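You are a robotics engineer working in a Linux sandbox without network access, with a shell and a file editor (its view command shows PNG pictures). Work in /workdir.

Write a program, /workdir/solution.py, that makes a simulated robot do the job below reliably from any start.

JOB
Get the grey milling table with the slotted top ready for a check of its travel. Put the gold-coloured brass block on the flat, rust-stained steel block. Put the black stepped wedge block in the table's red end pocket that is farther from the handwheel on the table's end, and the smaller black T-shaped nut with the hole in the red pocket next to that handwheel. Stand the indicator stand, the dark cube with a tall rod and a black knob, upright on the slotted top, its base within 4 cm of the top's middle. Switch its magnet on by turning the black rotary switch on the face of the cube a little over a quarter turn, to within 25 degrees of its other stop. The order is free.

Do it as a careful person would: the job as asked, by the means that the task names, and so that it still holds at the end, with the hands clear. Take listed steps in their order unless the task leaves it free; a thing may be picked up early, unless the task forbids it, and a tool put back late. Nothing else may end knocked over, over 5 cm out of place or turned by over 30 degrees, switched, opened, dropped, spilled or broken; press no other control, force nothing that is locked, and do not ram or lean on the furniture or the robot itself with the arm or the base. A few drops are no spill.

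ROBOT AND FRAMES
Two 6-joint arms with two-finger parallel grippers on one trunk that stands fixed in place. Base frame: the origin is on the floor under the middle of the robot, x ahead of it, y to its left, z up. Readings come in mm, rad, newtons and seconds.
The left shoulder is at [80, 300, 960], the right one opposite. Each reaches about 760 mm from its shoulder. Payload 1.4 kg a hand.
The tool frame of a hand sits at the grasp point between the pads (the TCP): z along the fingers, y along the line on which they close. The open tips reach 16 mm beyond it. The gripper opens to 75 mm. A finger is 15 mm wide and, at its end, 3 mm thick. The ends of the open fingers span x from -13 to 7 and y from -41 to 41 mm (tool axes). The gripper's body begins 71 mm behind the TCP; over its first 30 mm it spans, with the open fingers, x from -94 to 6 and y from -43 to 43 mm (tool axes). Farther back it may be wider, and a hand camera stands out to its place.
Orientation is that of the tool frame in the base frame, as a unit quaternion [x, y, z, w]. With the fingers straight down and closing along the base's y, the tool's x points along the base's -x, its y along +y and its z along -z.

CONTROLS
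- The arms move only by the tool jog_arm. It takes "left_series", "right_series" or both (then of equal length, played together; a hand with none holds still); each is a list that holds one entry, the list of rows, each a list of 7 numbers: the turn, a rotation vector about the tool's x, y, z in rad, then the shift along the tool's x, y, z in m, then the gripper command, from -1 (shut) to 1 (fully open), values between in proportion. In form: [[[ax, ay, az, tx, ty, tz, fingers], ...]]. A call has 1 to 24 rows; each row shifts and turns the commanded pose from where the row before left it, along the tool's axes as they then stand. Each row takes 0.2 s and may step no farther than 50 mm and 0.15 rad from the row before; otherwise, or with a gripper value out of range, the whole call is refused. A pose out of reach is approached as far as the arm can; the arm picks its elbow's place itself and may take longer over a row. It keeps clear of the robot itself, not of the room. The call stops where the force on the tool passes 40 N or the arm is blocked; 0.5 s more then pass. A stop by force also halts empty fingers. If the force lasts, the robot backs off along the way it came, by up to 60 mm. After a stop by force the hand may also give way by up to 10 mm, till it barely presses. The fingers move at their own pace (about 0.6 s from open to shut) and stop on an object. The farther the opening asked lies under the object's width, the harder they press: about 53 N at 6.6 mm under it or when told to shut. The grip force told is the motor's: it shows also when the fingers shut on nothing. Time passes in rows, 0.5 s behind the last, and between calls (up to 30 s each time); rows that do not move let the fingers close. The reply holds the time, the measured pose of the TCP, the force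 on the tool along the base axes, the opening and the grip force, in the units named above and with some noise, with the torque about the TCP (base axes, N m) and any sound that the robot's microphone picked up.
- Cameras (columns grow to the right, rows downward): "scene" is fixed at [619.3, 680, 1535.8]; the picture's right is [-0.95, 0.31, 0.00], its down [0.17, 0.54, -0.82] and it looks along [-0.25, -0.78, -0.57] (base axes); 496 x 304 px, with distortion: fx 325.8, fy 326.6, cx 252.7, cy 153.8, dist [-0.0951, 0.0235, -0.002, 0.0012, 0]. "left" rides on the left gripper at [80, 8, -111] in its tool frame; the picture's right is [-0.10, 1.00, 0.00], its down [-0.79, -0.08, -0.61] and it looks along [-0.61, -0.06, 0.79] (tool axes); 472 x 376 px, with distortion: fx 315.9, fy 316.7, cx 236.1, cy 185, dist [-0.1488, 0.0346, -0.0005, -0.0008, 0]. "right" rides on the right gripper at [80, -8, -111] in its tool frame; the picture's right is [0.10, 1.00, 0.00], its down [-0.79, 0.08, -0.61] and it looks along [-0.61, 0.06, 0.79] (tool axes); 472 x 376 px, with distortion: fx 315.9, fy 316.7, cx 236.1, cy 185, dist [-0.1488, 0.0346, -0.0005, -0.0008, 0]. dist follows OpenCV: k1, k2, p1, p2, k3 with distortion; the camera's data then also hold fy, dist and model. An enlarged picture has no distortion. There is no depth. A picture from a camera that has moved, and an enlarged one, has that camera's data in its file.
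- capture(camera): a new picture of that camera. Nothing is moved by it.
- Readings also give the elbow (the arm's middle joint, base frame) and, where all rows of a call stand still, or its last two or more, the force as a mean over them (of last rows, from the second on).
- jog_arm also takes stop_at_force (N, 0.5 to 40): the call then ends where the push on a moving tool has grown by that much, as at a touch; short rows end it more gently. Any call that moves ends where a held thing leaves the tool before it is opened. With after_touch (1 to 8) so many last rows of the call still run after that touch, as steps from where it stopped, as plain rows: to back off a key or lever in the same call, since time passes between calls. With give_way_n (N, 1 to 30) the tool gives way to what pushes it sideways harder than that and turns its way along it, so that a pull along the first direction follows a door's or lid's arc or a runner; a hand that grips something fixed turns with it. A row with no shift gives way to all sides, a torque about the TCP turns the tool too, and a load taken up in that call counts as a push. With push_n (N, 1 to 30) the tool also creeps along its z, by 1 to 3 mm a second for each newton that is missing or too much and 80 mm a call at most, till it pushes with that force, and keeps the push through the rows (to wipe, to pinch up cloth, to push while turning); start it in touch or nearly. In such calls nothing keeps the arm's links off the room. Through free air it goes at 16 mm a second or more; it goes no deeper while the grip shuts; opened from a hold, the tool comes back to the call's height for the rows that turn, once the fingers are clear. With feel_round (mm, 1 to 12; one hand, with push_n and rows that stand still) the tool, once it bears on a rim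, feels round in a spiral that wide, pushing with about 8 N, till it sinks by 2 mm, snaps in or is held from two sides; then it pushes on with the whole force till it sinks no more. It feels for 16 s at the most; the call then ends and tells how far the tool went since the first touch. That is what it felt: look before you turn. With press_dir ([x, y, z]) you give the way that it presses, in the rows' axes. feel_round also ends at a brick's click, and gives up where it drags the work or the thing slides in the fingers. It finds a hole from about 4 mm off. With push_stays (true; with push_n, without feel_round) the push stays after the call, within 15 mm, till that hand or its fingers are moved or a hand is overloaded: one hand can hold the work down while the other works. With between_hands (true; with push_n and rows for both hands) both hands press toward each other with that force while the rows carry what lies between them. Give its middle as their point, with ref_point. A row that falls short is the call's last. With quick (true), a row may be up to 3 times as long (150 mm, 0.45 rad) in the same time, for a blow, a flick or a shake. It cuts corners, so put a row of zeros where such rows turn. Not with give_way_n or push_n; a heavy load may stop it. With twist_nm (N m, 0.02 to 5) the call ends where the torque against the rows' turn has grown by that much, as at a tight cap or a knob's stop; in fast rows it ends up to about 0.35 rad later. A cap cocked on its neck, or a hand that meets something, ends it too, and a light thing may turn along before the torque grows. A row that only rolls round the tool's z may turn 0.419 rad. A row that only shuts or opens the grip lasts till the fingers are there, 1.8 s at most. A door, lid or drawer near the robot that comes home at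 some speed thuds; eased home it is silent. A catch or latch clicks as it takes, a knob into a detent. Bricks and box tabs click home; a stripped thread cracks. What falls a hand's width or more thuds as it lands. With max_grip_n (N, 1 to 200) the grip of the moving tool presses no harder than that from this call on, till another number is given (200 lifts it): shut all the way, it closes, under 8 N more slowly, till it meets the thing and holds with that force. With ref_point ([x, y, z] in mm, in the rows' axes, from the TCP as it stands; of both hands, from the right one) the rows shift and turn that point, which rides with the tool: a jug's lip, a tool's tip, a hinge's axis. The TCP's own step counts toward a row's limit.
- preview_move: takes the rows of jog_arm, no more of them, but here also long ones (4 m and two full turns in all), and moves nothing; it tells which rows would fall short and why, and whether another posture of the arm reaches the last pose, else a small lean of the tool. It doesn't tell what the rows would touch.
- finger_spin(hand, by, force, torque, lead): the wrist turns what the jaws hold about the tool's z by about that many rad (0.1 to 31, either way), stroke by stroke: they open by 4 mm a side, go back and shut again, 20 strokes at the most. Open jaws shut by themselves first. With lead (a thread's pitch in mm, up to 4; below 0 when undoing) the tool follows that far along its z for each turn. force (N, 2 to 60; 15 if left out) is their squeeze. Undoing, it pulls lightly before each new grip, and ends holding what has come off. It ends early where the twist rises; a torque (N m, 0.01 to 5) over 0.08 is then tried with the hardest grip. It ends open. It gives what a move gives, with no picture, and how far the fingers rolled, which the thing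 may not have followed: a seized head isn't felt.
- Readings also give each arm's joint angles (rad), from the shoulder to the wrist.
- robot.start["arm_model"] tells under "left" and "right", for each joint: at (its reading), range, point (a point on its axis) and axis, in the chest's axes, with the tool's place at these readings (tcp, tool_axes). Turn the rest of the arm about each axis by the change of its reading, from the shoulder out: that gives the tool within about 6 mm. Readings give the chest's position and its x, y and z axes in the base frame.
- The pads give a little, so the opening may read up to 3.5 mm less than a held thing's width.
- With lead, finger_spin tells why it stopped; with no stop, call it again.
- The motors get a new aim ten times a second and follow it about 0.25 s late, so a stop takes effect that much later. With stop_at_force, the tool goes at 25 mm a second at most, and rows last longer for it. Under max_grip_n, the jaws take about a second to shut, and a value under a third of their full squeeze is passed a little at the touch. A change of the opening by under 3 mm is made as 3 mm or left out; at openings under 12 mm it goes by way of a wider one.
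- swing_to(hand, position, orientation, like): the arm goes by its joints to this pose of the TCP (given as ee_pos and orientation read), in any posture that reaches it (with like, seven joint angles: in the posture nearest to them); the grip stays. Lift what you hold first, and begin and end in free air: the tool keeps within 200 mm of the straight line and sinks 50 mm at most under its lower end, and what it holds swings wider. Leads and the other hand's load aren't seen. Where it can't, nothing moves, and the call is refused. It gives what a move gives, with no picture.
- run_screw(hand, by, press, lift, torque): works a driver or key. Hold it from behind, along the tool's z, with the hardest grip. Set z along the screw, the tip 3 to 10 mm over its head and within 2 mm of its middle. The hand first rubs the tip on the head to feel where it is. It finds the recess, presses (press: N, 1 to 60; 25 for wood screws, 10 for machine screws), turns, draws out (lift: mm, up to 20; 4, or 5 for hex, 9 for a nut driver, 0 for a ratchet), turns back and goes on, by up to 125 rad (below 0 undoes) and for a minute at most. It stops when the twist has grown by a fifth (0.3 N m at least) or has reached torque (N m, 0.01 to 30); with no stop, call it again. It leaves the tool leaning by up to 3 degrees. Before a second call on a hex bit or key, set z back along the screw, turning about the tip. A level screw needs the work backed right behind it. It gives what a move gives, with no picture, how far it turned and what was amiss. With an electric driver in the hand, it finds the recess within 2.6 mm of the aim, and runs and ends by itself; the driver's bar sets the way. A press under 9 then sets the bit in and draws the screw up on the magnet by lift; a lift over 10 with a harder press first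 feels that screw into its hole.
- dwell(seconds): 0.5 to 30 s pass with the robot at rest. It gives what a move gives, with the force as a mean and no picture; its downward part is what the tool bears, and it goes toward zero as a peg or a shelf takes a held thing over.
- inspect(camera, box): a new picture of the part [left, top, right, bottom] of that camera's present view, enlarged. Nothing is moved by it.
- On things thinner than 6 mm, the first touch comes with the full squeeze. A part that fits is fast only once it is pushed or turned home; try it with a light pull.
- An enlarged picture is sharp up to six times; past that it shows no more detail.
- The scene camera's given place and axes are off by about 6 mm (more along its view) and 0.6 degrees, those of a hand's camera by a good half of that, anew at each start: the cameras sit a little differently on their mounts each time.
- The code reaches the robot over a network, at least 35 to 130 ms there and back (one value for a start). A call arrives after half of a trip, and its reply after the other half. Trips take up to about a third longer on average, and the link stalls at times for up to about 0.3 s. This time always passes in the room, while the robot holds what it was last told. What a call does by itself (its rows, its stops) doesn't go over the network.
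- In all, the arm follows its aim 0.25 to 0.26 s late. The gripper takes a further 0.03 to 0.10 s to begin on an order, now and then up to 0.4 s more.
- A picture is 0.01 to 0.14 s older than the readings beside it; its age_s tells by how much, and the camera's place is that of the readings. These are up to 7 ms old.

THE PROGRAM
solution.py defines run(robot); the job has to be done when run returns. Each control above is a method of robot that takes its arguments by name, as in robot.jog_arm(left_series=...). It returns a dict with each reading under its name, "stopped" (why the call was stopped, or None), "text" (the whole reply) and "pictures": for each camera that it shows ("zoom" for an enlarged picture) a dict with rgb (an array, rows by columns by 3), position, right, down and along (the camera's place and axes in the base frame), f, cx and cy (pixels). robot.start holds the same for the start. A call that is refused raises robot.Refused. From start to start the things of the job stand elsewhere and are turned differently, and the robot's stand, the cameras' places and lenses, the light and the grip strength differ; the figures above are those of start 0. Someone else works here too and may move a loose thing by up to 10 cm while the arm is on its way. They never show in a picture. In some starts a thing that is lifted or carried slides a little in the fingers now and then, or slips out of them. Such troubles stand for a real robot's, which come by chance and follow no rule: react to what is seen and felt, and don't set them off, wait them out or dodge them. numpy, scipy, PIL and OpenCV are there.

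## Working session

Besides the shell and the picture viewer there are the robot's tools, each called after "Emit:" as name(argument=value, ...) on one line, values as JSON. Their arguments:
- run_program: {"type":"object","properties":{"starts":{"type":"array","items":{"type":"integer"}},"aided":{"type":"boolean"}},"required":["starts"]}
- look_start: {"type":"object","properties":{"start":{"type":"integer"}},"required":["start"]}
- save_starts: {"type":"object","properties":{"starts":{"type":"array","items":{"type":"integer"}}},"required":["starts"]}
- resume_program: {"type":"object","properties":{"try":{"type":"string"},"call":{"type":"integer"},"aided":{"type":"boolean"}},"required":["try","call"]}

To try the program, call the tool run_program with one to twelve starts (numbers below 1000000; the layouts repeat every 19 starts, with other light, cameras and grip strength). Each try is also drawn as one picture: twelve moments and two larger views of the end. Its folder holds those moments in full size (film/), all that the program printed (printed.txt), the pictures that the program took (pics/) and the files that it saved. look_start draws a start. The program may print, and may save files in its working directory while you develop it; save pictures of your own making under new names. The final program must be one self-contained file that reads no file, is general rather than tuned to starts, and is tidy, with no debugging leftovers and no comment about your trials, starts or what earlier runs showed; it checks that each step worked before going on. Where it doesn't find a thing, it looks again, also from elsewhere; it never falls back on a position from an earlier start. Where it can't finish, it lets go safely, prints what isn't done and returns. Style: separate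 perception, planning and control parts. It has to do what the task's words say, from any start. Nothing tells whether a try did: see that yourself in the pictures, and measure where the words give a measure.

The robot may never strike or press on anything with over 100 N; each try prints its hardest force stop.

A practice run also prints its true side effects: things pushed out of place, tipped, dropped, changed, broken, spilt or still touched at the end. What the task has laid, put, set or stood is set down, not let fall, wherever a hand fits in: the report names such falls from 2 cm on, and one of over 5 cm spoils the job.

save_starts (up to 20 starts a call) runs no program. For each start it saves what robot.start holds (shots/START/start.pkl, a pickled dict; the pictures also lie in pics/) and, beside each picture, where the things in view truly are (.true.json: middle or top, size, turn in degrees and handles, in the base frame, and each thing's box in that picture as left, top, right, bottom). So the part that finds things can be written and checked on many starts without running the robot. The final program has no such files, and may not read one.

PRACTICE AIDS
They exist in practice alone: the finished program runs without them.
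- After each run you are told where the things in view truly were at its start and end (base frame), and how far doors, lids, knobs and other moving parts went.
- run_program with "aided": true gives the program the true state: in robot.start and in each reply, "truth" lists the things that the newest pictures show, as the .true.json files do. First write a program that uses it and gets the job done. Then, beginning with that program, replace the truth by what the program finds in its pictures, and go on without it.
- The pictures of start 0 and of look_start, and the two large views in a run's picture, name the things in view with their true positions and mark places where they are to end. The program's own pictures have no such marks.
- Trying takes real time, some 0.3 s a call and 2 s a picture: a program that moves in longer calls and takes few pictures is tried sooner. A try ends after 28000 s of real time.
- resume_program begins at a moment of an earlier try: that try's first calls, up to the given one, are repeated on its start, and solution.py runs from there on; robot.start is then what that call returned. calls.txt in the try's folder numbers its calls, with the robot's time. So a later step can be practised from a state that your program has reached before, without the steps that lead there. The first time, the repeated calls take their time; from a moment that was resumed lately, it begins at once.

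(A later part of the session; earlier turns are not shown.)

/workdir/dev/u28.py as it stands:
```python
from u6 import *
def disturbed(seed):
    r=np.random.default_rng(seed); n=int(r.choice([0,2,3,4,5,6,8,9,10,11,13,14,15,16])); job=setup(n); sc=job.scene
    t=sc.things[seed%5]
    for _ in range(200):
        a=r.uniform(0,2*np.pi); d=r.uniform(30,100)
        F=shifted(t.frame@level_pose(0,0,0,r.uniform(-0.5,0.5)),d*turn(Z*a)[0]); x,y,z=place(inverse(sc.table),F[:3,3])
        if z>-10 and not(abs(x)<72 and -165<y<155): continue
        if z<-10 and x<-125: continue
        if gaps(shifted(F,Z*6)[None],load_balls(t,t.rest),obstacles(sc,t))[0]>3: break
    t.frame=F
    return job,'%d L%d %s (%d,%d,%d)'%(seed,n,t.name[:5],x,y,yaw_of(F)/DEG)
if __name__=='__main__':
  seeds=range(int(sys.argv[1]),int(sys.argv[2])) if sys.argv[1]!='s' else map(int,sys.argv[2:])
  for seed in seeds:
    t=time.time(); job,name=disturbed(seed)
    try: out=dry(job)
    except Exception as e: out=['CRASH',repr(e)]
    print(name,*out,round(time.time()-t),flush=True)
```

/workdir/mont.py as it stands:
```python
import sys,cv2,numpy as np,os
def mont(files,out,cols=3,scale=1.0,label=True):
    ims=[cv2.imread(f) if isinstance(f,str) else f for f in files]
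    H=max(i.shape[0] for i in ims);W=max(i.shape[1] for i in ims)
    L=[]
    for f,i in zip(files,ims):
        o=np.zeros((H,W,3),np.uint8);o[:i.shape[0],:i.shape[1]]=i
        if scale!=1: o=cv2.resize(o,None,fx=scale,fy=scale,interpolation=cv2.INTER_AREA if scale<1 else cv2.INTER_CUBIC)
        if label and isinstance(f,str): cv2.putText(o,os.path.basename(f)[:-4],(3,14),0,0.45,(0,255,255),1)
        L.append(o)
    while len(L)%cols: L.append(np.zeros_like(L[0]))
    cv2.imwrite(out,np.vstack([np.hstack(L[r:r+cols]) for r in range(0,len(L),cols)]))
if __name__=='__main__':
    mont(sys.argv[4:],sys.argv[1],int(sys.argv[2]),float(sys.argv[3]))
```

```bash
cd /workdir/dev; sed -n 1,330p p9_job.py
```

```text
# ---------------------------------------------------------------- planning: where things go

POCKET_LIFT = POCKET_DEPTH + 20


def site_of(scene, thing):
    return Site(thing.foot, lift=POCKET_LIFT if scene.sunken(thing.foot) else Site.lift)


def in_pocket(scene, thing, pocket):
    x, y, _ = place(inverse(scene.table), thing.foot[:3, 3])
    return abs(x) < POCKET_HALF - 5 and pocket[0] + 6 < y < pocket[1] - 6 and scene.sunken(thing.foot)


def pocket_sites(scene, thing, pocket):
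    sites = []
    for x, yaw, aslant in grid((0, -25, 25, -48, 48), (0, 90, 180, 270), (0, -10, 10, -20, 20)):
        foot = level_pose(x, np.mean(pocket), -POCKET_DEPTH, (yaw + aslant) * DEG)
        slack = np.ptp(pocket) - np.ptp(thing.corners(foot @ thing.rest)[:, 1])
        if slack > 4:
            sites.append(Site(scene.table @ foot, abs(x) / 80 + 12 / slack, POCKET_LIFT))
    return sites


def on_steel(scene, foot):
    x, y, z = place(inverse(scene.steel.frame), foot[:3, 3])
    return abs(x) < 20 and abs(y) < 13 and abs(z - STEEL_HEIGHT) < 5


def steel_sites(scene):
    sites = []
    for yaw in np.arange(0, 360, 15) * DEG:
        foot = level_pose(0, 0, STEEL_HEIGHT, yaw)
        overhang = (np.abs(scene.brass.corners(foot @ scene.brass.rest)[:, :2]) - (35, 25)).max()
        sites.append(Site(scene.steel.frame @ foot, max(overhang + 6, 0) / 6))
    return sites


def stand_in_place(scene):
    offset = place(inverse(scene.table), scene.stand.foot[:3, 3]) - SLOTTED_MIDDLE
    return np.hypot(*offset[:2]) < (38 if scene.magnet_holds else 30) and abs(offset[2]) < 5


def stand_sites(scene, hands):
    """Places near the top's middle, turned so that a hand can work the switch."""
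    offsets = [0 * X, *[18 * turn(Z * angle)[0] for angle in np.arange(0, 360, 45) * DEG]]
    feet = np.array([scene.table @ level_pose(*SLOTTED_MIDDLE + offset, yaw)
                     for offset in offsets for yaw in np.arange(0, 360, 10) * DEG])
    blocks = obstacles(scene, scene.stand)
    costs = np.min([switch_costs(hand.arm, feet, blocks).min(1) for hand in hands], 0).reshape(len(offsets), -1)
    costs = np.max([np.roll(costs, step, 1) for step in (-1, 0, 1)], 0).ravel()
    costs += np.linalg.norm(place(inverse(scene.table), feet[:, :3, 3]) - SLOTTED_MIDDLE, axis=1) / 25
    return [Site(foot, cost) for foot, cost in zip(feet, costs) if np.isfinite(cost)]


def stopovers(scene, thing):
    """Free places on the top where a thing can be set down to be taken anew."""
    across = (0,) if thing is scene.stand else (-25.5, 25.5)
    sites = [Site(scene.table @ level_pose(x, y, 0, yaw), 1.0)
             for x, y, yaw in grid(across, np.arange(-130, 131, 65), np.arange(0, 360, 20) * DEG)]
    return vacant(thing, sites, loose_blocks(scene, thing))


def asides(scene, thing, goals):
    """Stopovers that leave the top's middle free; the nearer to the goals the better."""
    middle, goal = place(scene.table, SLOTTED_MIDDLE), np.mean([site.foot[:3, 3] for site in goals], 0)
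    return [Site(site.foot, np.linalg.norm(site.foot[:3, 3] - goal) / 100) for site in stopovers(scene, thing)
            if np.linalg.norm(site.foot[:3, 3] - middle) > 110]


def loose_blocks(scene, *spared):
    return [block for other in scene.others(None) if other not in spared
            for block in blocks_of(other, other.frame, 6.0 if other is scene.stand else 2.0)]


def obstacles(scene, thing):
    """All that is in the way but the thing."""
    return furniture(scene.table) + loose_blocks(scene, thing)


def travel_obstacles(scene, load):
    """The obstacles, the cluttered parts of the bench, and the places where things not yet found may be."""
    boxes = [((-150, 600, -100), (900, 1200, -20)), ((190, -300, -100), (900, 1200, 60))]
    for thing in scene.things:
        if thing.frame is None and thing is not load:
            boxes.append(((-150, 215, -100), (190, 600, 130)) if thing is scene.stand else
                         ((-150, 225, -100), (190, 600, -75)) if thing is scene.steel else
                         ((-85, -225, 0), (85, 225, 30)))
    return obstacles(scene, load) + [Block(scene.table, *box) for box in boxes]


def park_pose(hand):
    """Swung outward, clear of the bench and of the fixed camera's view."""
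    outward = 1 if hand.side == "left" else -1
    return from_polar(hand.arm, (outward * 55 * DEG, 225, hand.nominal.base[2] + 130, 0, 25 * DEG, 0))


def way_aside(hand):
    """Polar waypoints up and back, and then to the parking pose; they need no knowledge of the bench."""
    start, parked = to_polar(hand.arm, hand.aim), to_polar(hand.arm, park_pose(hand))
    raised = np.array([start[0], start[1] - 25, max(start[2], parked[2] - 60), 0, 15 * DEG, 0])
    return np.array([start, raised, [start[0], *parked[1:]], parked])


def way_to_lookout(hand):
    """Polar waypoints from the parking pose to one from which the hand's camera overlooks the bench."""
    parked = to_polar(hand.arm, park_pose(hand))
    high = np.array([parked[0], 200, parked[2] + 110, 0, 15 * DEG, 0])
    return np.array([parked, high, [-0.4 * parked[0], *high[1:]]])


def viewpoints(scene, hand, target, count):
    """Free, unlike poses from which the hand's camera looks at the target from well above."""
    random = np.random.default_rng(0)
    polar = to_polar(hand.arm, pose(target, FINGERS_DOWN)) * [1, 1, 1, 0, 0, 0]
    polar = polar + random.uniform((-0.6, -260, 0, -0.7, 0, 0), (0.6, -20, 0, 0.7, 0.9, 0), (3000, 6))
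    polar[:, 2] = max(scene.table[2, 3], target[2]) + random.uniform(60, 150, len(polar))
    tools = from_polar(hand.arm, polar)
    cameras = tools @ hand.mount
    sight = np.einsum("nij,ni->nj", cameras[:, :3, :3], target - cameras[:, :3, 3])
    aside = np.linalg.norm(unit(sight) - unit(np.array([0, -0.25, 1])), axis=1)
    costs = 8 * aside + np.linalg.norm(sight, axis=1) / 150 + 2 * polar[:, 4]
    joints, room = hand.arm.solve(tools)
    usable = np.flatnonzero((room > 0.2) & (aside < 0.4))
    usable = usable[clearance(hand.arm, joints[usable], hand_balls(FULL_OPENING), travel_obstacles(scene, None)) > 30]
    chosen = []
    for index in usable[np.argsort(costs[usable])]:
        if len(chosen) < count and all(np.linalg.norm(joints[index] - joints[other]) > 0.5 for other in chosen):
            chosen.append(index)
    return tools[chosen]


def lifting_way(scene, thing, origin):
    """The poses of the thing's foot by which it is lifted, first out from under what overhangs it."""
    rise = origin.lift + TABLE_HEIGHT * (thing is scene.stand and scene.level(origin.foot) < -50)
    shift = way_out(thing, origin.foot, rise, obstacles(scene, thing))
    sliding = [shifted(origin.foot, Z * 2), shifted(origin.foot, Z * 2 + shift)] if shift.any() else []
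    return [*sliding, shifted(origin.foot, shift + Z * origin.lift)]


def heaving_commands(scene, hand, origin, site, most_rows):
    """The commands by which a hand takes up its heavy load, carries it well clear of all, and sets it down."""
    thing, tool, margin = hand.load, hand.grasp.tool, Z * 20
    rising = [foot @ tool for foot in (origin.foot, *lifting_way(scene, thing, origin))]
    rising.append(shifted(rising[-1], margin))
    sinking = [shifted(site.foot @ tool, Z * site.lift + margin), site.foot @ tool]
    balls = np.vstack([hand_balls(hand.grasp.width), load_balls(thing, hand.held) + [0, 0, 0, 15]])
    path = plan_path(hand.arm, rising[-1], sinking[0], balls, travel_obstacles(scene, thing), True)
    commands = hand.commands_for(rising[:1]) + hand.commands_for(rising[:1] * 40, 1.0)
    commands += hand.commands_for(straight_lines(rising, 4) + polar_line(hand.arm, path, 4) + straight_lines(sinking, 4))
    commands = thinned(commands + hand.commands_for(sinking[1:] * 40, 0.0))
    if len(commands) > most_rows or not hand.reaches(commands):
        raise Failure(f"the {thing.name} cannot be carried there in one move")
    return commands


def has_paths(scene, thing, origin, leg):
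    """Whether there are free paths to the grasp and on to the site."""
    hand, grasp = copy.copy(leg.hand), leg.grasp
    hand.load, hand.grasp, hand.opening = thing, grasp, grasp.width
    try:
        plan_path(hand.arm, hand.aim, approach(origin.foot @ grasp.taking, origin.lift)[0], hand_balls(grasp.opening),
                  travel_obstacles(scene, None), False)
        if thing is scene.stand:
            heaving_commands(scene, hand, origin, leg.site, MOST_ROWS - 2)
        else:
            plan_path(hand.arm, lifting_way(scene, thing, origin)[-1] @ grasp.tool,
                      shifted(leg.site.foot, Z * leg.site.lift) @ grasp.tool, hand.balls(),
                      travel_obstacles(scene, thing), True)
    except Failure:
        return False
    return True


def next_leg(scene, hands, thing, goals, spare):
    origin = site_of(scene, thing)
    goals = vacant(thing, goals, loose_blocks(scene, thing, scene.steel))
    legs = plan_legs(thing, hands, origin, goals, stopovers(scene, thing), obstacles(scene, thing), spare)
    return next((leg for leg in legs[:3] + legs[3:30:3] if has_paths(scene, thing, origin, leg)), None)


# ---------------------------------------------------------------- control: moving, looking and searching

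class Moved(Failure):
    """A thing is not where the plan took it to be; its new place is known."""


class Worker:
    """The robot's skills: free moves, looks, taking, setting down and turning the switch."""

    def __init__(self, robot):
        self.scene = Scene(robot)
        self.hands = [Hand(robot, side) for side in ("left", "right")]
        self.parked, self.calibrated = set(), set()

    def route(self, hand, tool, jaws):
        hand.withdraw()
        balls = hand.balls() if jaws is None else np.vstack([hand.balls(), hand_balls(jaws)])
        waypoints = plan_path(hand.arm, hand.aim, tool, balls, travel_obstacles(self.scene, hand.load), bool(hand.load))
        hand.jaws = hand.jaws if jaws is None else jaws
        hand.travel(waypoints, 22 if hand.load else 30)

    def park(self, hand):
        if hand in self.parked:
            return
        if self.scene.table is None:
            hand.jaws = FULL_OPENING
            hand.travel(way_aside(hand), 30)
        else:
            self.route(hand, park_pose(hand), FULL_OPENING)
        self.parked.add(hand)

    def go(self, hand, tool, jaws=None):
        """Takes the hand there by a free path, with the other hand out of the way."""
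        for other in self.hands:
            if other is not hand:
                self.park(other)
        self.parked.discard(hand)
        self.route(hand, tool, jaws)

    def overlook(self, hand):
        """A picture of the bench from the parked hand's camera."""
        way = way_to_lookout(hand)
        self.parked.discard(hand)
        hand.travel(way, 30)
        view = hand.picture()
        hand.travel(way[::-1], 30)
        self.parked.add(hand)
        return view

    def find_table(self):
        """Finds it with the fixed camera; where that fails, a hand's camera shows it where to look."""
        for hand in (None, *self.hands):
            self.scene.table = self.scene.camera.find_table(hand and self.overlook(hand))
            if self.scene.table is not None:
                return
        raise Failure("the milling table was not found")

    def calibrate(self, hand):
        """Looks at the table from two poses before the hand comes near anything."""
        ends, seen = place(self.scene.table, [(0, 150, 0), (0, -150, 0)]), 0
        for tool in viewpoints(self.scene, hand, ends[np.linalg.norm(ends - hand.arm.base, axis=1).argmin()], 6):
            self.go(hand, tool, FULL_OPENING)
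            seen += hand.look(self.scene)[1]
            if seen == 2:
                return self.calibrated.add(hand)
        raise Failure(f"the {hand.side} camera does not make out the table")

    def watch(self, hand, thing, tolerance):
        """Looks at the thing again; it has to be about where it was."""
        before = thing.frame
        view = hand.look_at(self.scene, thing)
        change = difference(thing.frame, before)
        if np.linalg.norm(change[:3]) > tolerance or abs(change[5]) > 15 * DEG:
            raise Moved(f"the {thing.name} has moved")
        return view

    def look_over(self, thing, areas):
        """Searches the areas with the hands' cameras; only a sure sighting counts."""
        for area in areas:
            middle = area.frame[:3, 3]
            hand = min(self.hands, key=lambda hand: np.linalg.norm(hand.arm.base - middle))
            if hand not in self.calibrated:
                self.calibrate(hand)
            for tool in viewpoints(self.scene, hand, middle, 1):
                self.go(hand, tool, FULL_OPENING)
                sighting = best_sighting(self.scene, hand.look(self.scene)[0], thing, thing.rests, area)
                if sighting.quality > SURE:
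                    return sighting
        return NOTHING

    def scan(self, thing, areas):
        """Searches the areas with the fixed camera."""
        for hand in self.hands:
            self.park(hand)
        return self.scene.search(thing, areas)

    def survey(self):
        """Checks that the things are where they were last seen, and searches for those that are not."""
        scene = self.scene
        for hand in self.hands:
            self.park(hand)
        scene.pictures = {}
        if scene.table is None:
            self.find_table()
        last = {thing: thing.foot for thing in scene.others(None)}
        for thing in last:
            scene.confirm(thing)
        lost = {thing: NOTHING for thing in scene.things if thing.frame is None}
        for search, kind in ((self.scan, 0), (self.look_over, 0), (self.scan, 1), (self.look_over, 1)):
            for thing in [thing for thing in lost if lost[thing].quality < SURE]:
                areas = scene.areas(thing)[kind]
                if thing in last:
                    areas.sort(key=lambda area: np.linalg.norm(area.frame[:3, 3] - last[thing][:3, 3]))
                lost[thing] = better(lost[thing], search(thing, areas))
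                if lost[thing].quality > (SURE if kind else LIKELY):
                    thing.frame, thing.rest = lost[thing].frame, lost[thing].rest
        scene.misses.update({thing: [] for thing in lost if thing.frame is None})

    # Taking and setting down

    def take(self, hand, thing, grasp):
        lift = site_of(self.scene, thing).lift
        self.go(hand, approach(thing.foot @ grasp.taking, lift)[0], grasp.opening)
        self.watch(hand, thing, 12)
        off, above = approach(thing.foot @ grasp.taking, lift)
        hand.settle(off, 4)
        hand.way_back = [above, off]
        hand.line(above)
        self.watch(hand, thing, 6)
        hand.line(thing.foot @ grasp.taking)
        hand.settle(thing.foot @ grasp.taking)
        thing.frame = thing.foot @ level_pose(0, 0, 0, grasp.skew) @ thing.rest
        hand.set_jaws(0)
        if abs(hand.opening - grasp.width) > 8:
            hand.set_jaws(grasp.opening)
            grasp.grip.cost += 1
            raise Failure(f"the grip on the {thing.name} missed")
        offset = place(inverse(thing.foot @ grasp.tool), hand.tool[:3, 3]) * [1, 0, 1]
        hand.load, hand.grasp = thing, Grasp(grasp.tool @ pose(offset), grasp.grip, hand.opening + 0.7, grasp.opening)

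    def check_load(self, hand):
        if hand.load and hand.opening < 5:
            thing, hand.load, hand.borne = hand.load, None, 0.0
            raise Failure(f"the {thing.name} slipped out")

    def lift(self, hand):
        thing = hand.load
```

```bash
cd /workdir/dev; sed -n 331,600p p9_job.py
```

```text
        tools = [foot @ hand.grasp.tool for foot in lifting_way(self.scene, thing, site_of(self.scene, thing))]
        thing.frame, hand.way_back = None, tools[-1:]
        hand.follow([hand.aim] * int(1 + thing.weight), borne=1.0)
        for tool in tools:
            hand.line(tool, 10 if tool is tools[-1] else 4)
            self.check_load(hand)
            hand.settle(tool, 4)
        hand.way_back = []

    def lower(self, hand, site):
        """Lowers the load on to the site; tells whether it got all the way down."""
        tool = site.foot @ hand.grasp.tool
        hand.way_back = [shifted(tool, Z * site.lift)]
        hand.settle(hand.way_back[0], 2)
        hand.line(shifted(tool, Z * 4), 6)
        if hand.tool[2, 3] > tool[2, 3] + 12:
            return False
        hand.settle(shifted(tool, Z * 4), 2.5)
        hand.follow([shifted(tool, Z * z) for z in np.linspace(2, -4, 3 + int(hand.load.weight))], borne=0.0)
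        self.check_load(hand)
        return hand.tool[2, 3] < tool[2, 3] + 8

    def release(self, hand, site):
        """Opens the jaws as far as there is room, and backs away."""
        thing, tool = hand.load, site.foot @ hand.grasp.tool
        roomy = [opening for opening in (hand.grasp.opening, hand.grasp.width + 10)
                 if gaps(tool[None], hand_balls(opening), obstacles(self.scene, thing))[0] > 0]
        thing.frame, hand.load = site.foot @ thing.rest, None
        hand.trim, hand.way_back = np.zeros(6), list(approach(tool, site.lift)[::-1])
        hand.set_jaws(max([*roomy, hand.grasp.release]))
        if hand.opening < hand.jaws - 2:
            hand.set_jaws(hand.opening)
        hand.withdraw()

    def set_down(self, hand, site):
        scene, thing = self.scene, hand.load
        self.go(hand, shifted(site.foot, Z * site.lift) @ hand.grasp.tool)
        for _ in range(3):
            self.check_load(hand)
            if scene.steel.frame is not None and on_steel(scene, site.foot):
                on_top = inverse(scene.steel.frame) @ site.foot
                hand.look_at(scene, scene.steel)
                site = Site(scene.steel.frame @ on_top)
            else:
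                hand.look(scene)
            if self.lower(hand, site):
                self.release(hand, site)
                return hand.look_at(scene, thing)
            hand.withdraw()
        raise Failure(f"the {thing.name} does not go all the way down")

    def heave(self, hand, site):
        """Carries the stand in one slow move: under its weight the arm hangs too far below its command to halt."""
        scene, thing = self.scene, hand.load
        commands = heaving_commands(scene, hand, site_of(scene, thing), site, MOST_ROWS)
        thing.frame, hand.way_back = None, []
        hand.send(commands, stop_at_force=40)
        self.check_load(hand)
        reached = hand.tool @ inverse(hand.grasp.tool)
        self.release(hand, Site(level_pose(*reached[:2, 3], site.foot[2, 3], yaw_of(reached))))
        self.survey()

    def put_aside(self, hand):
        """Sets the load down at the nearest free place on the top."""
        scene = self.scene
        sites = stopovers(scene, hand.load)
        costs = site_costs(hand.arm, [hand.grasp], sites, obstacles(scene, hand.load), False)[0]
        costs += [np.linalg.norm(difference(site.foot @ hand.grasp.tool, hand.aim) / np.repeat([100, 1], 3)) for site in sites]
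        if not np.isfinite(costs.min()):
            raise Failure(f"there is no room for the {hand.load.name}")
        self.set_down(hand, sites[costs.argmin()])

    def let_go(self, hand):
        """Lowers the load, if there is one, until it rests on something, and leaves it there."""
        thing = hand.load
        if not thing:
            return
        while hand.tool[2, 3] < hand.aim[2, 3] + 10 and self.scene.level(hand.aim) > -TABLE_HEIGHT - 15:
            hand.follow(straight_line(hand.aim, shifted(hand.aim, -Z * 15), 5), borne=0.0)
        self.release(hand, Site(hand.tool @ inverse(hand.grasp.tool)))
        thing.frame = None

    # The switch

    def look_at_switch(self, hand):
        """Brings the stand's pose up to date, and the switch's angle if its blade shows clearly."""
        stand = self.scene.stand
        turned, frame, support = fit_switch(self.watch(hand, stand, 10), stand.frame)
        if support > LIKELY:
            stand.frame = frame
            self.scene.note_switch(turned)

    def turn_switch(self, hand, grasp):
        scene = self.scene

        def tool(back=0.0, more=0.0):
            return blade_pose(scene.stand.frame, scene.switch_turned + more) @ grasp @ pose(-Z * back)

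        self.go(hand, tool(35), 50)
        self.look_at_switch(hand)
        hand.way_back = [tool(35)]
        hand.line(tool(18))
        self.look_at_switch(hand)
        hand.set_jaws(SWITCH_OPENING)
        hand.settle(tool(18), 2.5)
        hand.line(tool(), 4)
        hand.settle(tool())
        hand.set_jaws(0)
        for part in [0.0] + [(SWITCH_TRAVEL - scene.switch_turned) / 4] * 4:
            if part:
                hand.follow([tool(more=angle) for angle in np.linspace(0, part, 7)[1:]])
                hand.settle(tool(more=part), 3)
            if not 4 < hand.opening < 16 or hand.miss(tool(more=part)) > 12:
                raise Failure("the jaws do not hold the switch")
            scene.note_switch(scene.switch_turned + part)
            hand.way_back = [tool(30)]
        scene.switch_felt = True
        hand.set_jaws(SWITCH_OPENING)
        hand.withdraw()
        hand.set_jaws(50)
        self.look_at_switch(hand)
        if not scene.switched_on:
            raise Failure("the switch did not stay at its stop")


# ---------------------------------------------------------------- control: the job

@dataclass
class Step:
    words: str
    needs: list        # the things that have to be found for it; the first is the one to be worked on
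    done: object
    goals: object = None


class Job:
    MOST_FAILURES, MOST_ROUNDS = 12, 60

    def __init__(self, robot):
        self.worker = Worker(robot)
        self.scene = scene = self.worker.scene
        nut, wedge, brass, stand = scene.nut, scene.wedge, scene.brass, scene.stand
        self.steps = [
            Step("the nut in the pocket next to the handwheel", [nut],
                 lambda: in_pocket(scene, nut, NEAR_POCKET), lambda: pocket_sites(scene, nut, NEAR_POCKET)),
            Step("the wedge in the pocket farther from the handwheel", [wedge],
                 lambda: in_pocket(scene, wedge, FAR_POCKET), lambda: pocket_sites(scene, wedge, FAR_POCKET)),
            Step("the brass block on the steel block", [brass, scene.steel],
                 lambda: on_steel(scene, brass.foot), lambda: steel_sites(scene)),
            Step("the stand in the middle of the top", [stand],
                 lambda: stand_in_place(scene), lambda: stand_sites(scene, self.worker.hands)),
            Step("the magnet switched on", [stand], lambda: scene.switched_on)]

    def open_steps(self):
        return [step for step in self.steps if any(thing.frame is None for thing in step.needs) or not step.done()]

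    def bring(self, thing, goals, spare):
        """Does one leg of the thing's way, if there is one."""
        worker = self.worker
        if thing is self.scene.stand and self.scene.magnet_holds:
            return False
        leg = next_leg(self.scene, worker.hands, thing, goals, spare)
        if leg and leg.hand not in worker.calibrated:
            worker.calibrate(leg.hand)
        elif leg:
            worker.take(leg.hand, thing, leg.grasp)
            if thing is self.scene.stand:
                worker.heave(leg.hand, leg.site)
            else:
                worker.lift(leg.hand)
                worker.set_down(leg.hand, leg.site)
        return leg is not None

    def switch_on(self, spare):
        """Turns the switch; where no hand reaches it, the stand is set anew."""
        worker, scene = self.worker, self.scene
        costs = np.array([switch_costs(hand.arm, scene.stand.frame[None], obstacles(scene, scene.stand))[0]
                          for hand in worker.hands])
        if not np.isfinite(costs.min()):
            return self.bring(scene.stand, stand_sites(scene, worker.hands), spare)
        which, tilt = np.unravel_index(costs.argmin(), costs.shape)
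        if worker.hands[which] in worker.calibrated:
            worker.turn_switch(worker.hands[which], switch_grasp(SWITCH_TILTS[tilt]))
        else:
            worker.calibrate(worker.hands[which])
        return True

    def try_step(self, step, spare):
        if step.goals is None:
            return stand_in_place(self.scene) and self.switch_on(spare)
        return self.bring(step.needs[0], step.goals(), spare)

    def make_room(self, step, spare):
        """Takes the step's thing away from the top's middle, so that the stand can go there first."""
        scene, thing = self.scene, step.needs[0]
        near = abs(place(inverse(scene.table), thing.foot[:3, 3])[1]) < 100 and abs(scene.level(thing.foot)) < 5
        return near and self.bring(thing, asides(scene, thing, step.goals()), spare)

    def advance(self):
        """Does one part of the first open step that can be worked on; the stand comes last."""
        steps = [step for step in self.open_steps() if all(thing.frame is not None for thing in step.needs)]
        early = [step for step in steps if step.needs[0] is not self.scene.stand]
        attempts = [*[partial(attempt, step) for attempt in (self.try_step, self.make_room) for step in early],
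                    *[partial(self.try_step, step) for step in steps[len(early):]]]
        if not any(attempt(spare) for attempt in attempts for spare in (28, 10)):
            raise Failure("no open step can be worked on")

    def recover(self):
        """Frees the hands and takes them clear of their work."""
        for hand in self.worker.hands:
            if hand.load:
                hand.set_jaws(0)
                if hand.opening < 5:
                    hand.load, hand.borne = None, 0.0
            elif hand.jaws < hand.opening - 3:
                hand.set_jaws(hand.opening + 10)
            if hand.load is self.scene.stand:
                hand.borne = 0.0
                self.worker.let_go(hand)
            hand.withdraw()
            if hand.load:
                self.worker.put_aside(hand)

    def give_up(self):
        """Sets down what is held, at a free place if it can, and parks the hands."""
        worker = self.worker
        for action in (self.recover, *[partial(skill, hand) for skill in (worker.let_go, worker.park)
                                       for hand in worker.hands]):
            with suppress(Failure):
                action()

    def work(self):
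        """Goes on until a survey finds all steps done; after a failure it frees the hands and surveys first."""
        failures, surveyed = 0, False
        for _ in range(self.MOST_ROUNDS):
            try:
                if not surveyed or not self.open_steps():
                    self.recover()
                    self.worker.survey()
                    surveyed = True
                    if not self.open_steps():
                        return
                self.advance()
            except Moved as failure:
                print(f"Planning anew: {failure}.")
            except Failure as failure:
                print(f"Looking anew: {failure}.")
                failures, surveyed = failures + 1, False
                if failures == self.MOST_FAILURES:
                    break
        self.give_up()


def run(robot):
    job = Job(robot)
    job.work()
    for step in job.open_steps():
        print(f"Not done: {step.words}.")
```

```bash
pkill -f u28.py; cd /workdir/dev; ls ../runs/019_start34 | tr '\n' ' ' | cut -c1-2500; echo; grep -n -E "brass|load|steel|lower" ../runs/019_start34/log.txt | sed -E 's/ +/ /g' | cut -c1-220 | head -60
```

```text
calls.txt d024_cam.pkl d024_cam.png d026_cam.pkl d026_cam.png d028_cam.pkl d028_cam.png d031_cam.pkl d031_cam.png d033_cam.pkl d033_cam.png d035_cam.pkl d035_cam.png d035_thing.pkl d035_thing.png d037_cam.pkl d037_cam.png d037_thing.pkl d037_thing.png d044_cam.pkl d044_cam.png d044_load.pkl d044_load.png d050_cam.pkl d050_cam.png d050_thing.pkl d050_thing.png d054_cam.pkl d054_cam.png d054_thing.pkl d054_thing.png d056_cam.pkl d056_cam.png d056_thing.pkl d056_thing.png d065_cam.pkl d065_cam.png d065_load.pkl d065_load.png d070_cam.pkl d070_cam.png d070_thing.pkl d070_thing.png d072_cam.pkl d072_cam.png d072_thing.pkl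 d072_thing.png d074_cam.pkl d074_cam.png d074_thing.pkl d074_thing.png d080_cam.pkl d080_cam.png d080_load.pkl d080_load.png d080_thing.pkl d080_thing.png d084_cam.pkl d084_cam.png d084_load.pkl d084_load.png d084_thing.pkl d084_thing.png d090_cam.pkl d090_cam.png d090_load.pkl d090_load.png d090_thing.pkl d090_thing.png data.pkl film film.png log.txt pics printed.txt solution.py table.pkl z004.pkl z005.pkl z006.pkl z007.pkl z008.pkl z009.pkl z010.pkl z011.pkl z012.pkl z013.pkl z014.pkl z015.pkl z016.pkl z017.pkl z018.pkl z019.pkl z020.pkl z021.pkl 

5:[13 219s] examine steel block 0.33 [ 45.7 357.6 -97. ] 
6:[19 256s] examine brass block 0.89 [-26. 126.4 -0.1] 
18:[28 359s] survey [('indic', (62, 457, -97, -44)), ('steel', (-43, 347, -97, 166)), ('brass', (-26, 126, 0, 96)), ('wedge', (26, 6, 0, 62)), ('T-nut', (18, -157, 0, 161))]
43:[44 438s] load 0.88 82 [-0.2 -0. 2.2] 
45:[44 439s] == lower
73:[65 533s] load 0.60 84 [-0.7 0.6 0.5] 
75:[65 534s] == lower
83:[70 561s] plan brass block left cost 4.8 width 25 low 2.5 skew 0 tilt 39 head 36 to [-43.3 346.8 -77.2] 91 goal
87:[72 580s] thing brass block 0.72 (0.72) 88 cam [-0. -0. 0.1] [-0. 0. 0.] moved [-0.4 0. -0.1] [ 0. 0. -0.1] 
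90:[74 589s] thing brass block 0.82 (0.82) 104 cam [-0. -0.1 0. ] [0. 0. 0.] moved [0.7 0.4 0.1] [0. 0. 0.1] 
98:[80 613s] load 0.92 30 [-18.9 -1. 13.6] SLID 
100:[80 614s] thing steel block 0.74 (0.74) 133 cam [-1.2 -0.7 0.4] [-0. 0.3 0. ] moved [ 0.3 0.3 -0. ] [ 0. 0. -0.5] 
101:[80 614s] == lower
105:[84 628s] load 0.95 26 [-3.9 0.1 16.3] SLID 
107:[84 629s] thing steel block 0.61 (0.61) 154 cam [-0.7 1. 0.1] [-0. 0.1 -0. ] moved [ 0.2 -0.5 0. ] [0. 0. 0.9] 
108:[84 629s] == lower
114:[90 649s] load 0.91 26 [ 0.5 -0. -2.1] 
116:[90 650s] thing steel block 0.88 (0.88) 88 cam [-1.1 -1.1 -0.3] [-0.2 0. -0. ] moved [0.4 0.6 0.1] [0. 0. 0.4] 
117:[90 650s] == lower
123:[95 669s] FAILURE Failure the brass block does not go all the way down
126:[96 672s] FAILURE Failure there is no room for the brass block
129:[97 675s] FAILURE Failure there is no room for the brass block
132:[98 678s] FAILURE Failure there is no room for the brass block
135:[99 681s] FAILURE Failure there is no room for the brass block
138:[100 684s] FAILURE Failure there is no room for the brass block
141:[101 687s] FAILURE Failure there is no room for the brass block
144:[102 690s] FAILURE Failure there is no room for the brass block
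147:[103 693s] FAILURE Failure there is no room for the brass block
150:[104 696s] FAILURE Failure there is no room for the brass block
153:[105 700s] FAILURE Failure there is no room for the brass block
156:[106 703s] FAILURE Failure there is no room for the brass block
159:[107 706s] FAILURE Failure there is no room for the brass block
```

```bash
cd /workdir/dev; sed -n 83,126p ../runs/019_start34/log.txt | sed -E 's/ +/ /g' | cut -c1-200; cat lib.py | head -60; python -c "
import cv2,numpy as np
ims=[cv2.imread('../runs/019_start34/'+n+'.png') for n in ('d074_thing','d080_load','d084_load','d090_load')]
ims=[cv2.resize(i,None,fx=1.6,fy=1.6) for i in ims]
cv2.imwrite('../v/a.png',np.vstack([np.hstack(ims[:2]),np.hstack(ims[2:])]))"
```

```text
[70 561s] plan brass block left cost 4.8 width 25 low 2.5 skew 0 tilt 39 head 36 to [-43.3 346.8 -77.2] 91 goal
[70 561s] == take
[71 575s] l 18 at [ 473.1 50. 1035.5] miss [ 0.6 -1.3 -1.2] [-0.1 0.3 0.1] trim [0. 0. 0. 0. 0. 0.] open 53.3
[72 579s] camera OK 0.97 423 [ 0.2 -0.1 -0.3] [-0.4 -0. 0.1] sd [1.5 1.7 1.7] [0.4 0.4 0.3]
[72 580s] thing brass block 0.72 (0.72) 88 cam [-0. -0. 0.1] [-0. 0. 0.] moved [-0.4 0. -0.1] [ 0. 0. -0.1] 
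[73 586s] l 6 at [ 492.6 53.8 1002.5] miss [ 0.5 0.3 -1.2] [-0.1 0.1 0.2] trim [0. 0. 0. 0. 0. 0.] open 53.3
[74 588s] camera OK 0.97 349 [-0.5 -0.7 -0.2] [-0. -0.1 -0.1] sd [0.9 1.1 1. ] [0.2 0.2 0.2]
[74 589s] thing brass block 0.82 (0.82) 104 cam [-0. -0.1 0. ] [0. 0. 0.] moved [0.7 0.4 0.1] [0. 0. 0.1] 
[75 592s] l 3 at [492.8 54.1 996.7] miss [ 0.1 0.2 -1. ] [0.1 0.1 0.2] trim [0. 0. 0. 0. 0. 0.] open 53.3
[76 596s] l 1 at [493. 54.6 996.7] miss [ 0.3 0.7 -1. ] [0. 0. 0.1] trim [0. 0. 0. 0. 0. 0.] open 24.7
[76 596s] == lift
[77 599s] l 3 at [493.9 54.4 997.3] miss [ 1. 0.4 -0.5] [-0.1 0. 0.1] trim [0. 0. 0. 0. 0. 0.] open 24.7
[78 601s] l 4 at [ 492.9 54.8 1021. ] miss [-0.4 0.8 -0.8] [-0.1 0. 0.1] trim [0. 0. 0. 0. 0. 0.] open 24.7
[78 601s] == set_down
[79 610s] l 16 at [476.7 276.1 943. ] miss [-0.1 1.6 -1.8] [-0. 0.2 0.2] trim [0. 0. 0. 0. 0. 0.] open 24.7
[80 613s] load 0.92 30 [-18.9 -1. 13.6] SLID 
[80 613s] camera NO 0.00 0 [0. 0. 0.] [0. 0. 0.] sd [2.1 1.7 1.7] [0.4 0.3 0.3]
[80 614s] thing steel block 0.74 (0.74) 133 cam [-1.2 -0.7 0.4] [-0. 0.3 0. ] moved [ 0.3 0.3 -0. ] [ 0. 0. -0.5] 
[80 614s] == lower
[81 619s] l 1 at [477.4 275.2 925.9] miss [1. 0.3 1.4] [ 0.1 -0.6 0.4] trim [ 0.1 -0.2 -0. 0. 0. 0. ] open 24.7
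[82 623s] l 6 at [488.3 273.6 924.4] miss [11.9 -1.3 20.9] [-0.1 -4.3 0.1] trim [ 0.1 -0.2 -0. 0. 0. 0. ] open 24.7
[83 626s] l 4 at [478.1 275.1 926. ] miss [1.7 0.2 1.5] [ 0.4 -0.9 0.3] trim [ 0.1 -0.2 -0. 0. 0. 0. ] open 24.7
[84 628s] load 0.95 26 [-3.9 0.1 16.3] SLID 
[84 628s] camera NO 0.00 12 [-0.1 0.2 0.4] [-0.1 -0.1 0. ] sd [1.8 1.6 1.5] [0.3 0.3 0.3]
[84 629s] thing steel block 0.61 (0.61) 154 cam [-0.7 1. 0.1] [-0. 0.1 -0. ] moved [ 0.2 -0.5 0. ] [0. 0. 0.9] 
[84 629s] == lower
[85 635s] l 1 at [483. 273.6 927.2] miss [ 4.5 -0.8 7.8] [-0.1 -1.6 0.1] trim [ 0. -0.1 -0.3 1. -0.3 0. ] open 24.7
[86 637s] l 1 at [482.9 273.5 927. ] miss [ 4.4 -0.9 7.6] [-0.1 -1.7 0.1] trim [-0. -0. 0. 1.4 -0.4 0. ] open 24.7
[87 639s] l 1 at [483. 275. 926.7] miss [4.4 0.6 7.3] [-0.1 -1.6 0.2] trim [-0.1 0.1 0.3 2.4 -0.6 0.1] open 24.7
[88 642s] l 6 at [490.8 273.6 926.4] miss [12.3 -0.8 28. ] [-0.7 -5.5 0.1] trim [-0.1 0.1 0.3 2.4 -0.6 0.1] open 24.7
[89 647s] l 4 at [482.7 274.3 927.4] miss [ 4.2 -0.1 7.9] [-0.3 -1.6 -0.2] trim [-0.1 0.1 0.3 2.4 -0.6 0.1] open 24.7
[90 649s] load 0.91 26 [ 0.5 -0. -2.1] 
[90 650s] camera NO 0.01 13 [-0.1 0.2 0.3] [-0. 0. -0.] sd [1.8 1.6 1.5] [0.3 0.3 0.3]
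[90 650s] thing steel block 0.88 (0.88) 88 cam [-1.1 -1.1 -0.3] [-0.2 0. -0. ] moved [0.4 0.6 0.1] [0. 0. 0.4] 
[90 650s] == lower
[91 655s] l 1 at [481.7 272.9 926.5] miss [ 2.8 -2. 6.9] [-0.4 -1.3 -0.3] trim [-0. 0.2 0.4 2.4 -0.5 0.1] open 24.7
[92 658s] l 1 at [483.6 274.4 926.5] miss [ 4.6 -0.6 7. ] [-0.3 -1.7 0.1] trim [-0.1 0.6 0.5 2.4 -0.3 0. ] open 24.7
[93 660s] l 1 at [483.3 274.4 926.5] miss [ 4.4 -0.6 7. ] [-0.3 -2. -0.1] trim [-0.1 0.5 0.7 2.4 -0.3 -0. ] open 24.7
[94 665s] l 6 at [489.9 274.3 925.8] miss [11. -0.6 27.3] [-0.7 -5.6 0.1] trim [-0.1 0.5 0.7 2.4 -0.3 -0. ] open 24.7
[95 669s] l 4 at [484.1 275. 926.9] miss [5.1 0. 7.4] [-0.1 -2. 0.2] trim [-0.1 0.5 0.7 2.4 -0.3 -0. ] open 24.7
[95 669s] FAILURE Failure the brass block does not go all the way down
[96 671s] l 1 at [484.1 274.9 926.7] miss [ 5.1 -0.1 7.2] [-0.1 -2. 0.2] trim [-0.1 0.5 0.7 2.4 -0.3 -0. ] open 24.7
[96 671s] == put_aside
[96 672s] FAILURE Failure there is no room for the brass block
import glob,os,pickle,sys,json
D=os.path.dirname(os.path.abspath(__file__))
for f in sorted(glob.glob(D+'/p[0-9]*_*.py')): exec(compile(open(f).read(),f,'exec'))
sys.path.insert(0,D+'/..')
from mont import mont
np.set_printoptions(precision=2,suppress=True,linewidth=180)
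def draw(view,items,scale=1,gain=1.0):
    im=cv2.resize(np.clip(view.rgb[...,::-1]*gain,0,255).astype(np.uint8),None,fx=scale,fy=scale,interpolation=cv2.INTER_CUBIC)
    for k,(shape,frame) in enumerate(items):
        o=outline_of(view,shape,frame,max(0.5,5/scale/view.scale(frame[:3,3])))
        for p in view.project(place(frame,o.points)):
            x,y=((p+0.5)*scale-0.5).round().astype(int)
            if 0<=x<im.shape[1] and 0<=y<im.shape[0]: im[y,x]=[(0,255,0),(255,255,0),(0,255,255),(255,0,255)][k%4]
    return im
def truth(lst): return {t['name']:t for t in lst}
```

View /workdir/v/a.png

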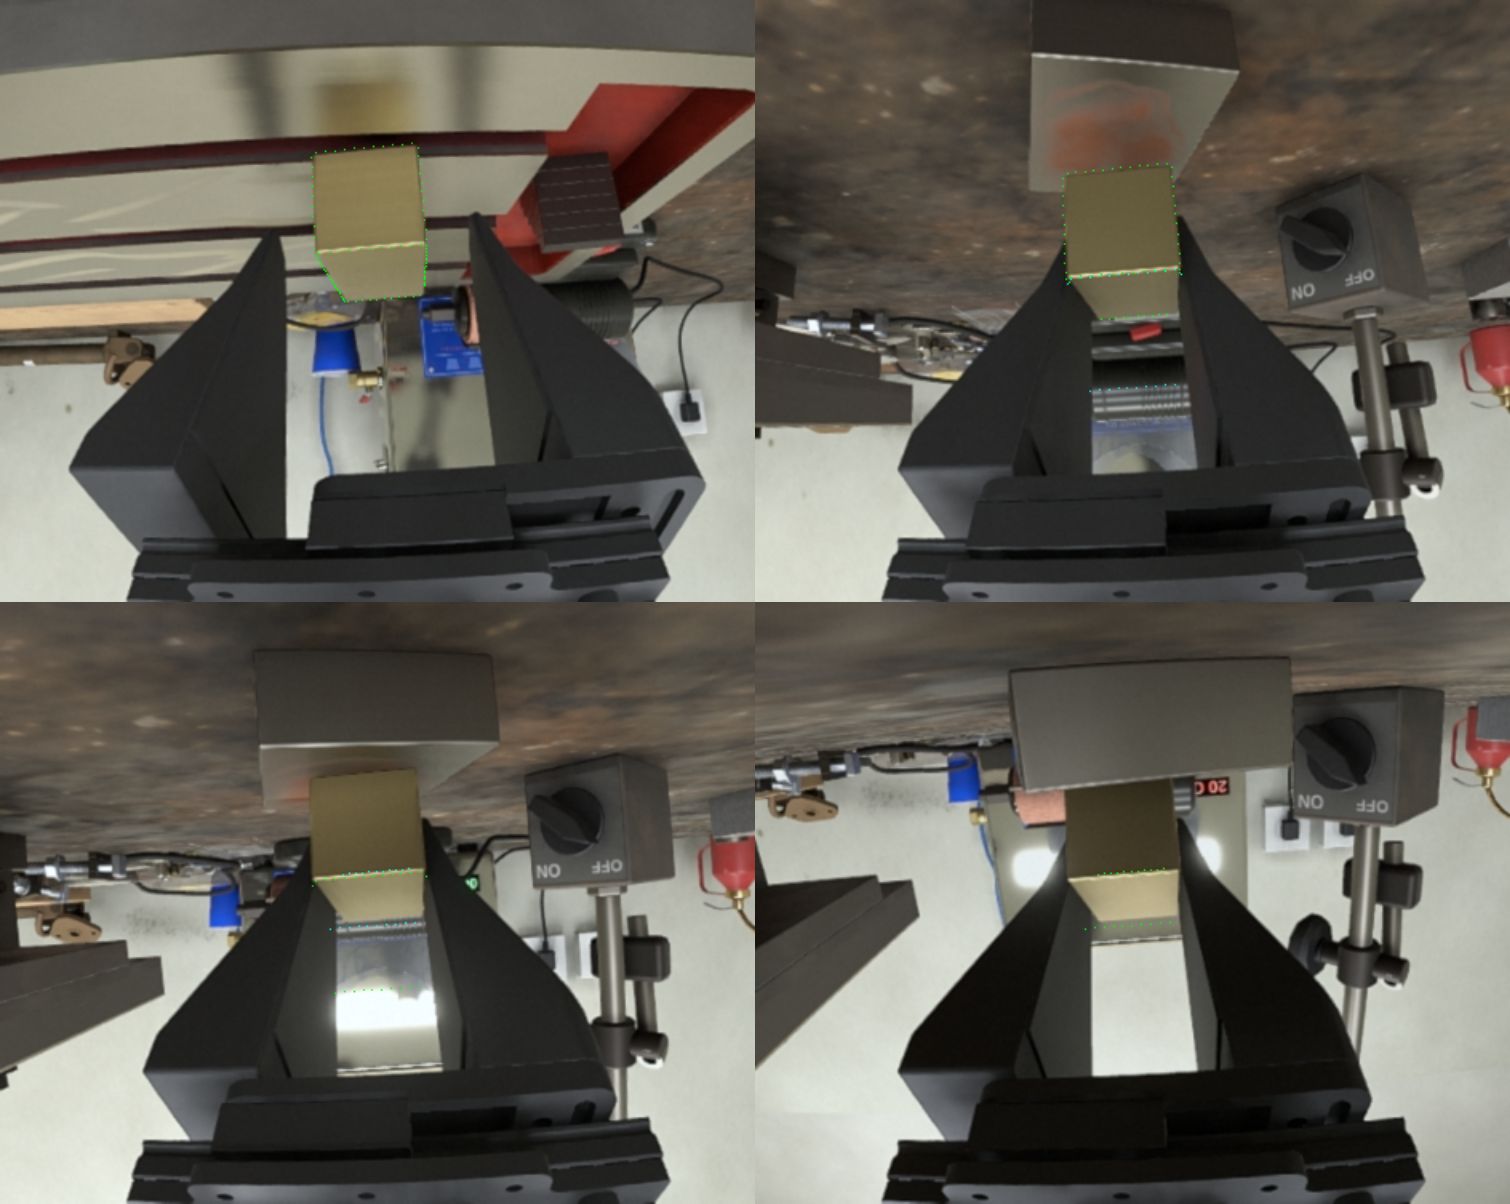

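```bash
cd /workdir/dev; grep -H "  load" ../runs/0[01]*/log.txt | grep SLID | sed -E 's/ +/ /g; s/..\/runs\///; s/\/log.txt//' | cut -c1-150; echo; grep -h "  load" ../runs/01*/log.txt | wc -l; grep -l -i -E "slid|slip" ../runs/*/printed.txt | head -30; ls ../runs/019_start34/*.txt; head -20 ../runs/019_start34/calls.txt
```

```text
010_start6:[64 246s] load 0.82 46 [-0.4 4.8 7.2] SLID err [ 6.6 4.8 -4. ] -0 tilt 1
019_start27:[95 567s] load 0.90 63 [ 2.6 -0.7 -1.4] SLID err [-1. 3.4 1.4] 0 tilt 1
019_start34:[80 613s] load 0.92 30 [-18.9 -1. 13.6] SLID 
019_start34:[84 628s] load 0.95 26 [-3.9 0.1 16.3] SLID 

65
../runs/002_start9/printed.txt
../runs/019_start34/calls.txt
../runs/019_start34/log.txt
../runs/019_start34/printed.txt
1 5.6 s jog_arm
2 11.0 s jog_arm
3 11.1 s capture
4 15.4 s inspect
5 17.1 s inspect
6 17.1 s inspect
7 17.2 s inspect
8 18.2 s inspect
9 26.4 s inspect
10 36.7 s inspect
11 44.0 s inspect
12 54.9 s inspect
13 62.0 s inspect
14 62.4 s inspect
15 63.5 s inspect
16 65.7 s inspect
17 69.5 s inspect
18 70.3 s inspect
19 70.9 s inspect
20 88.6 s inspect
```

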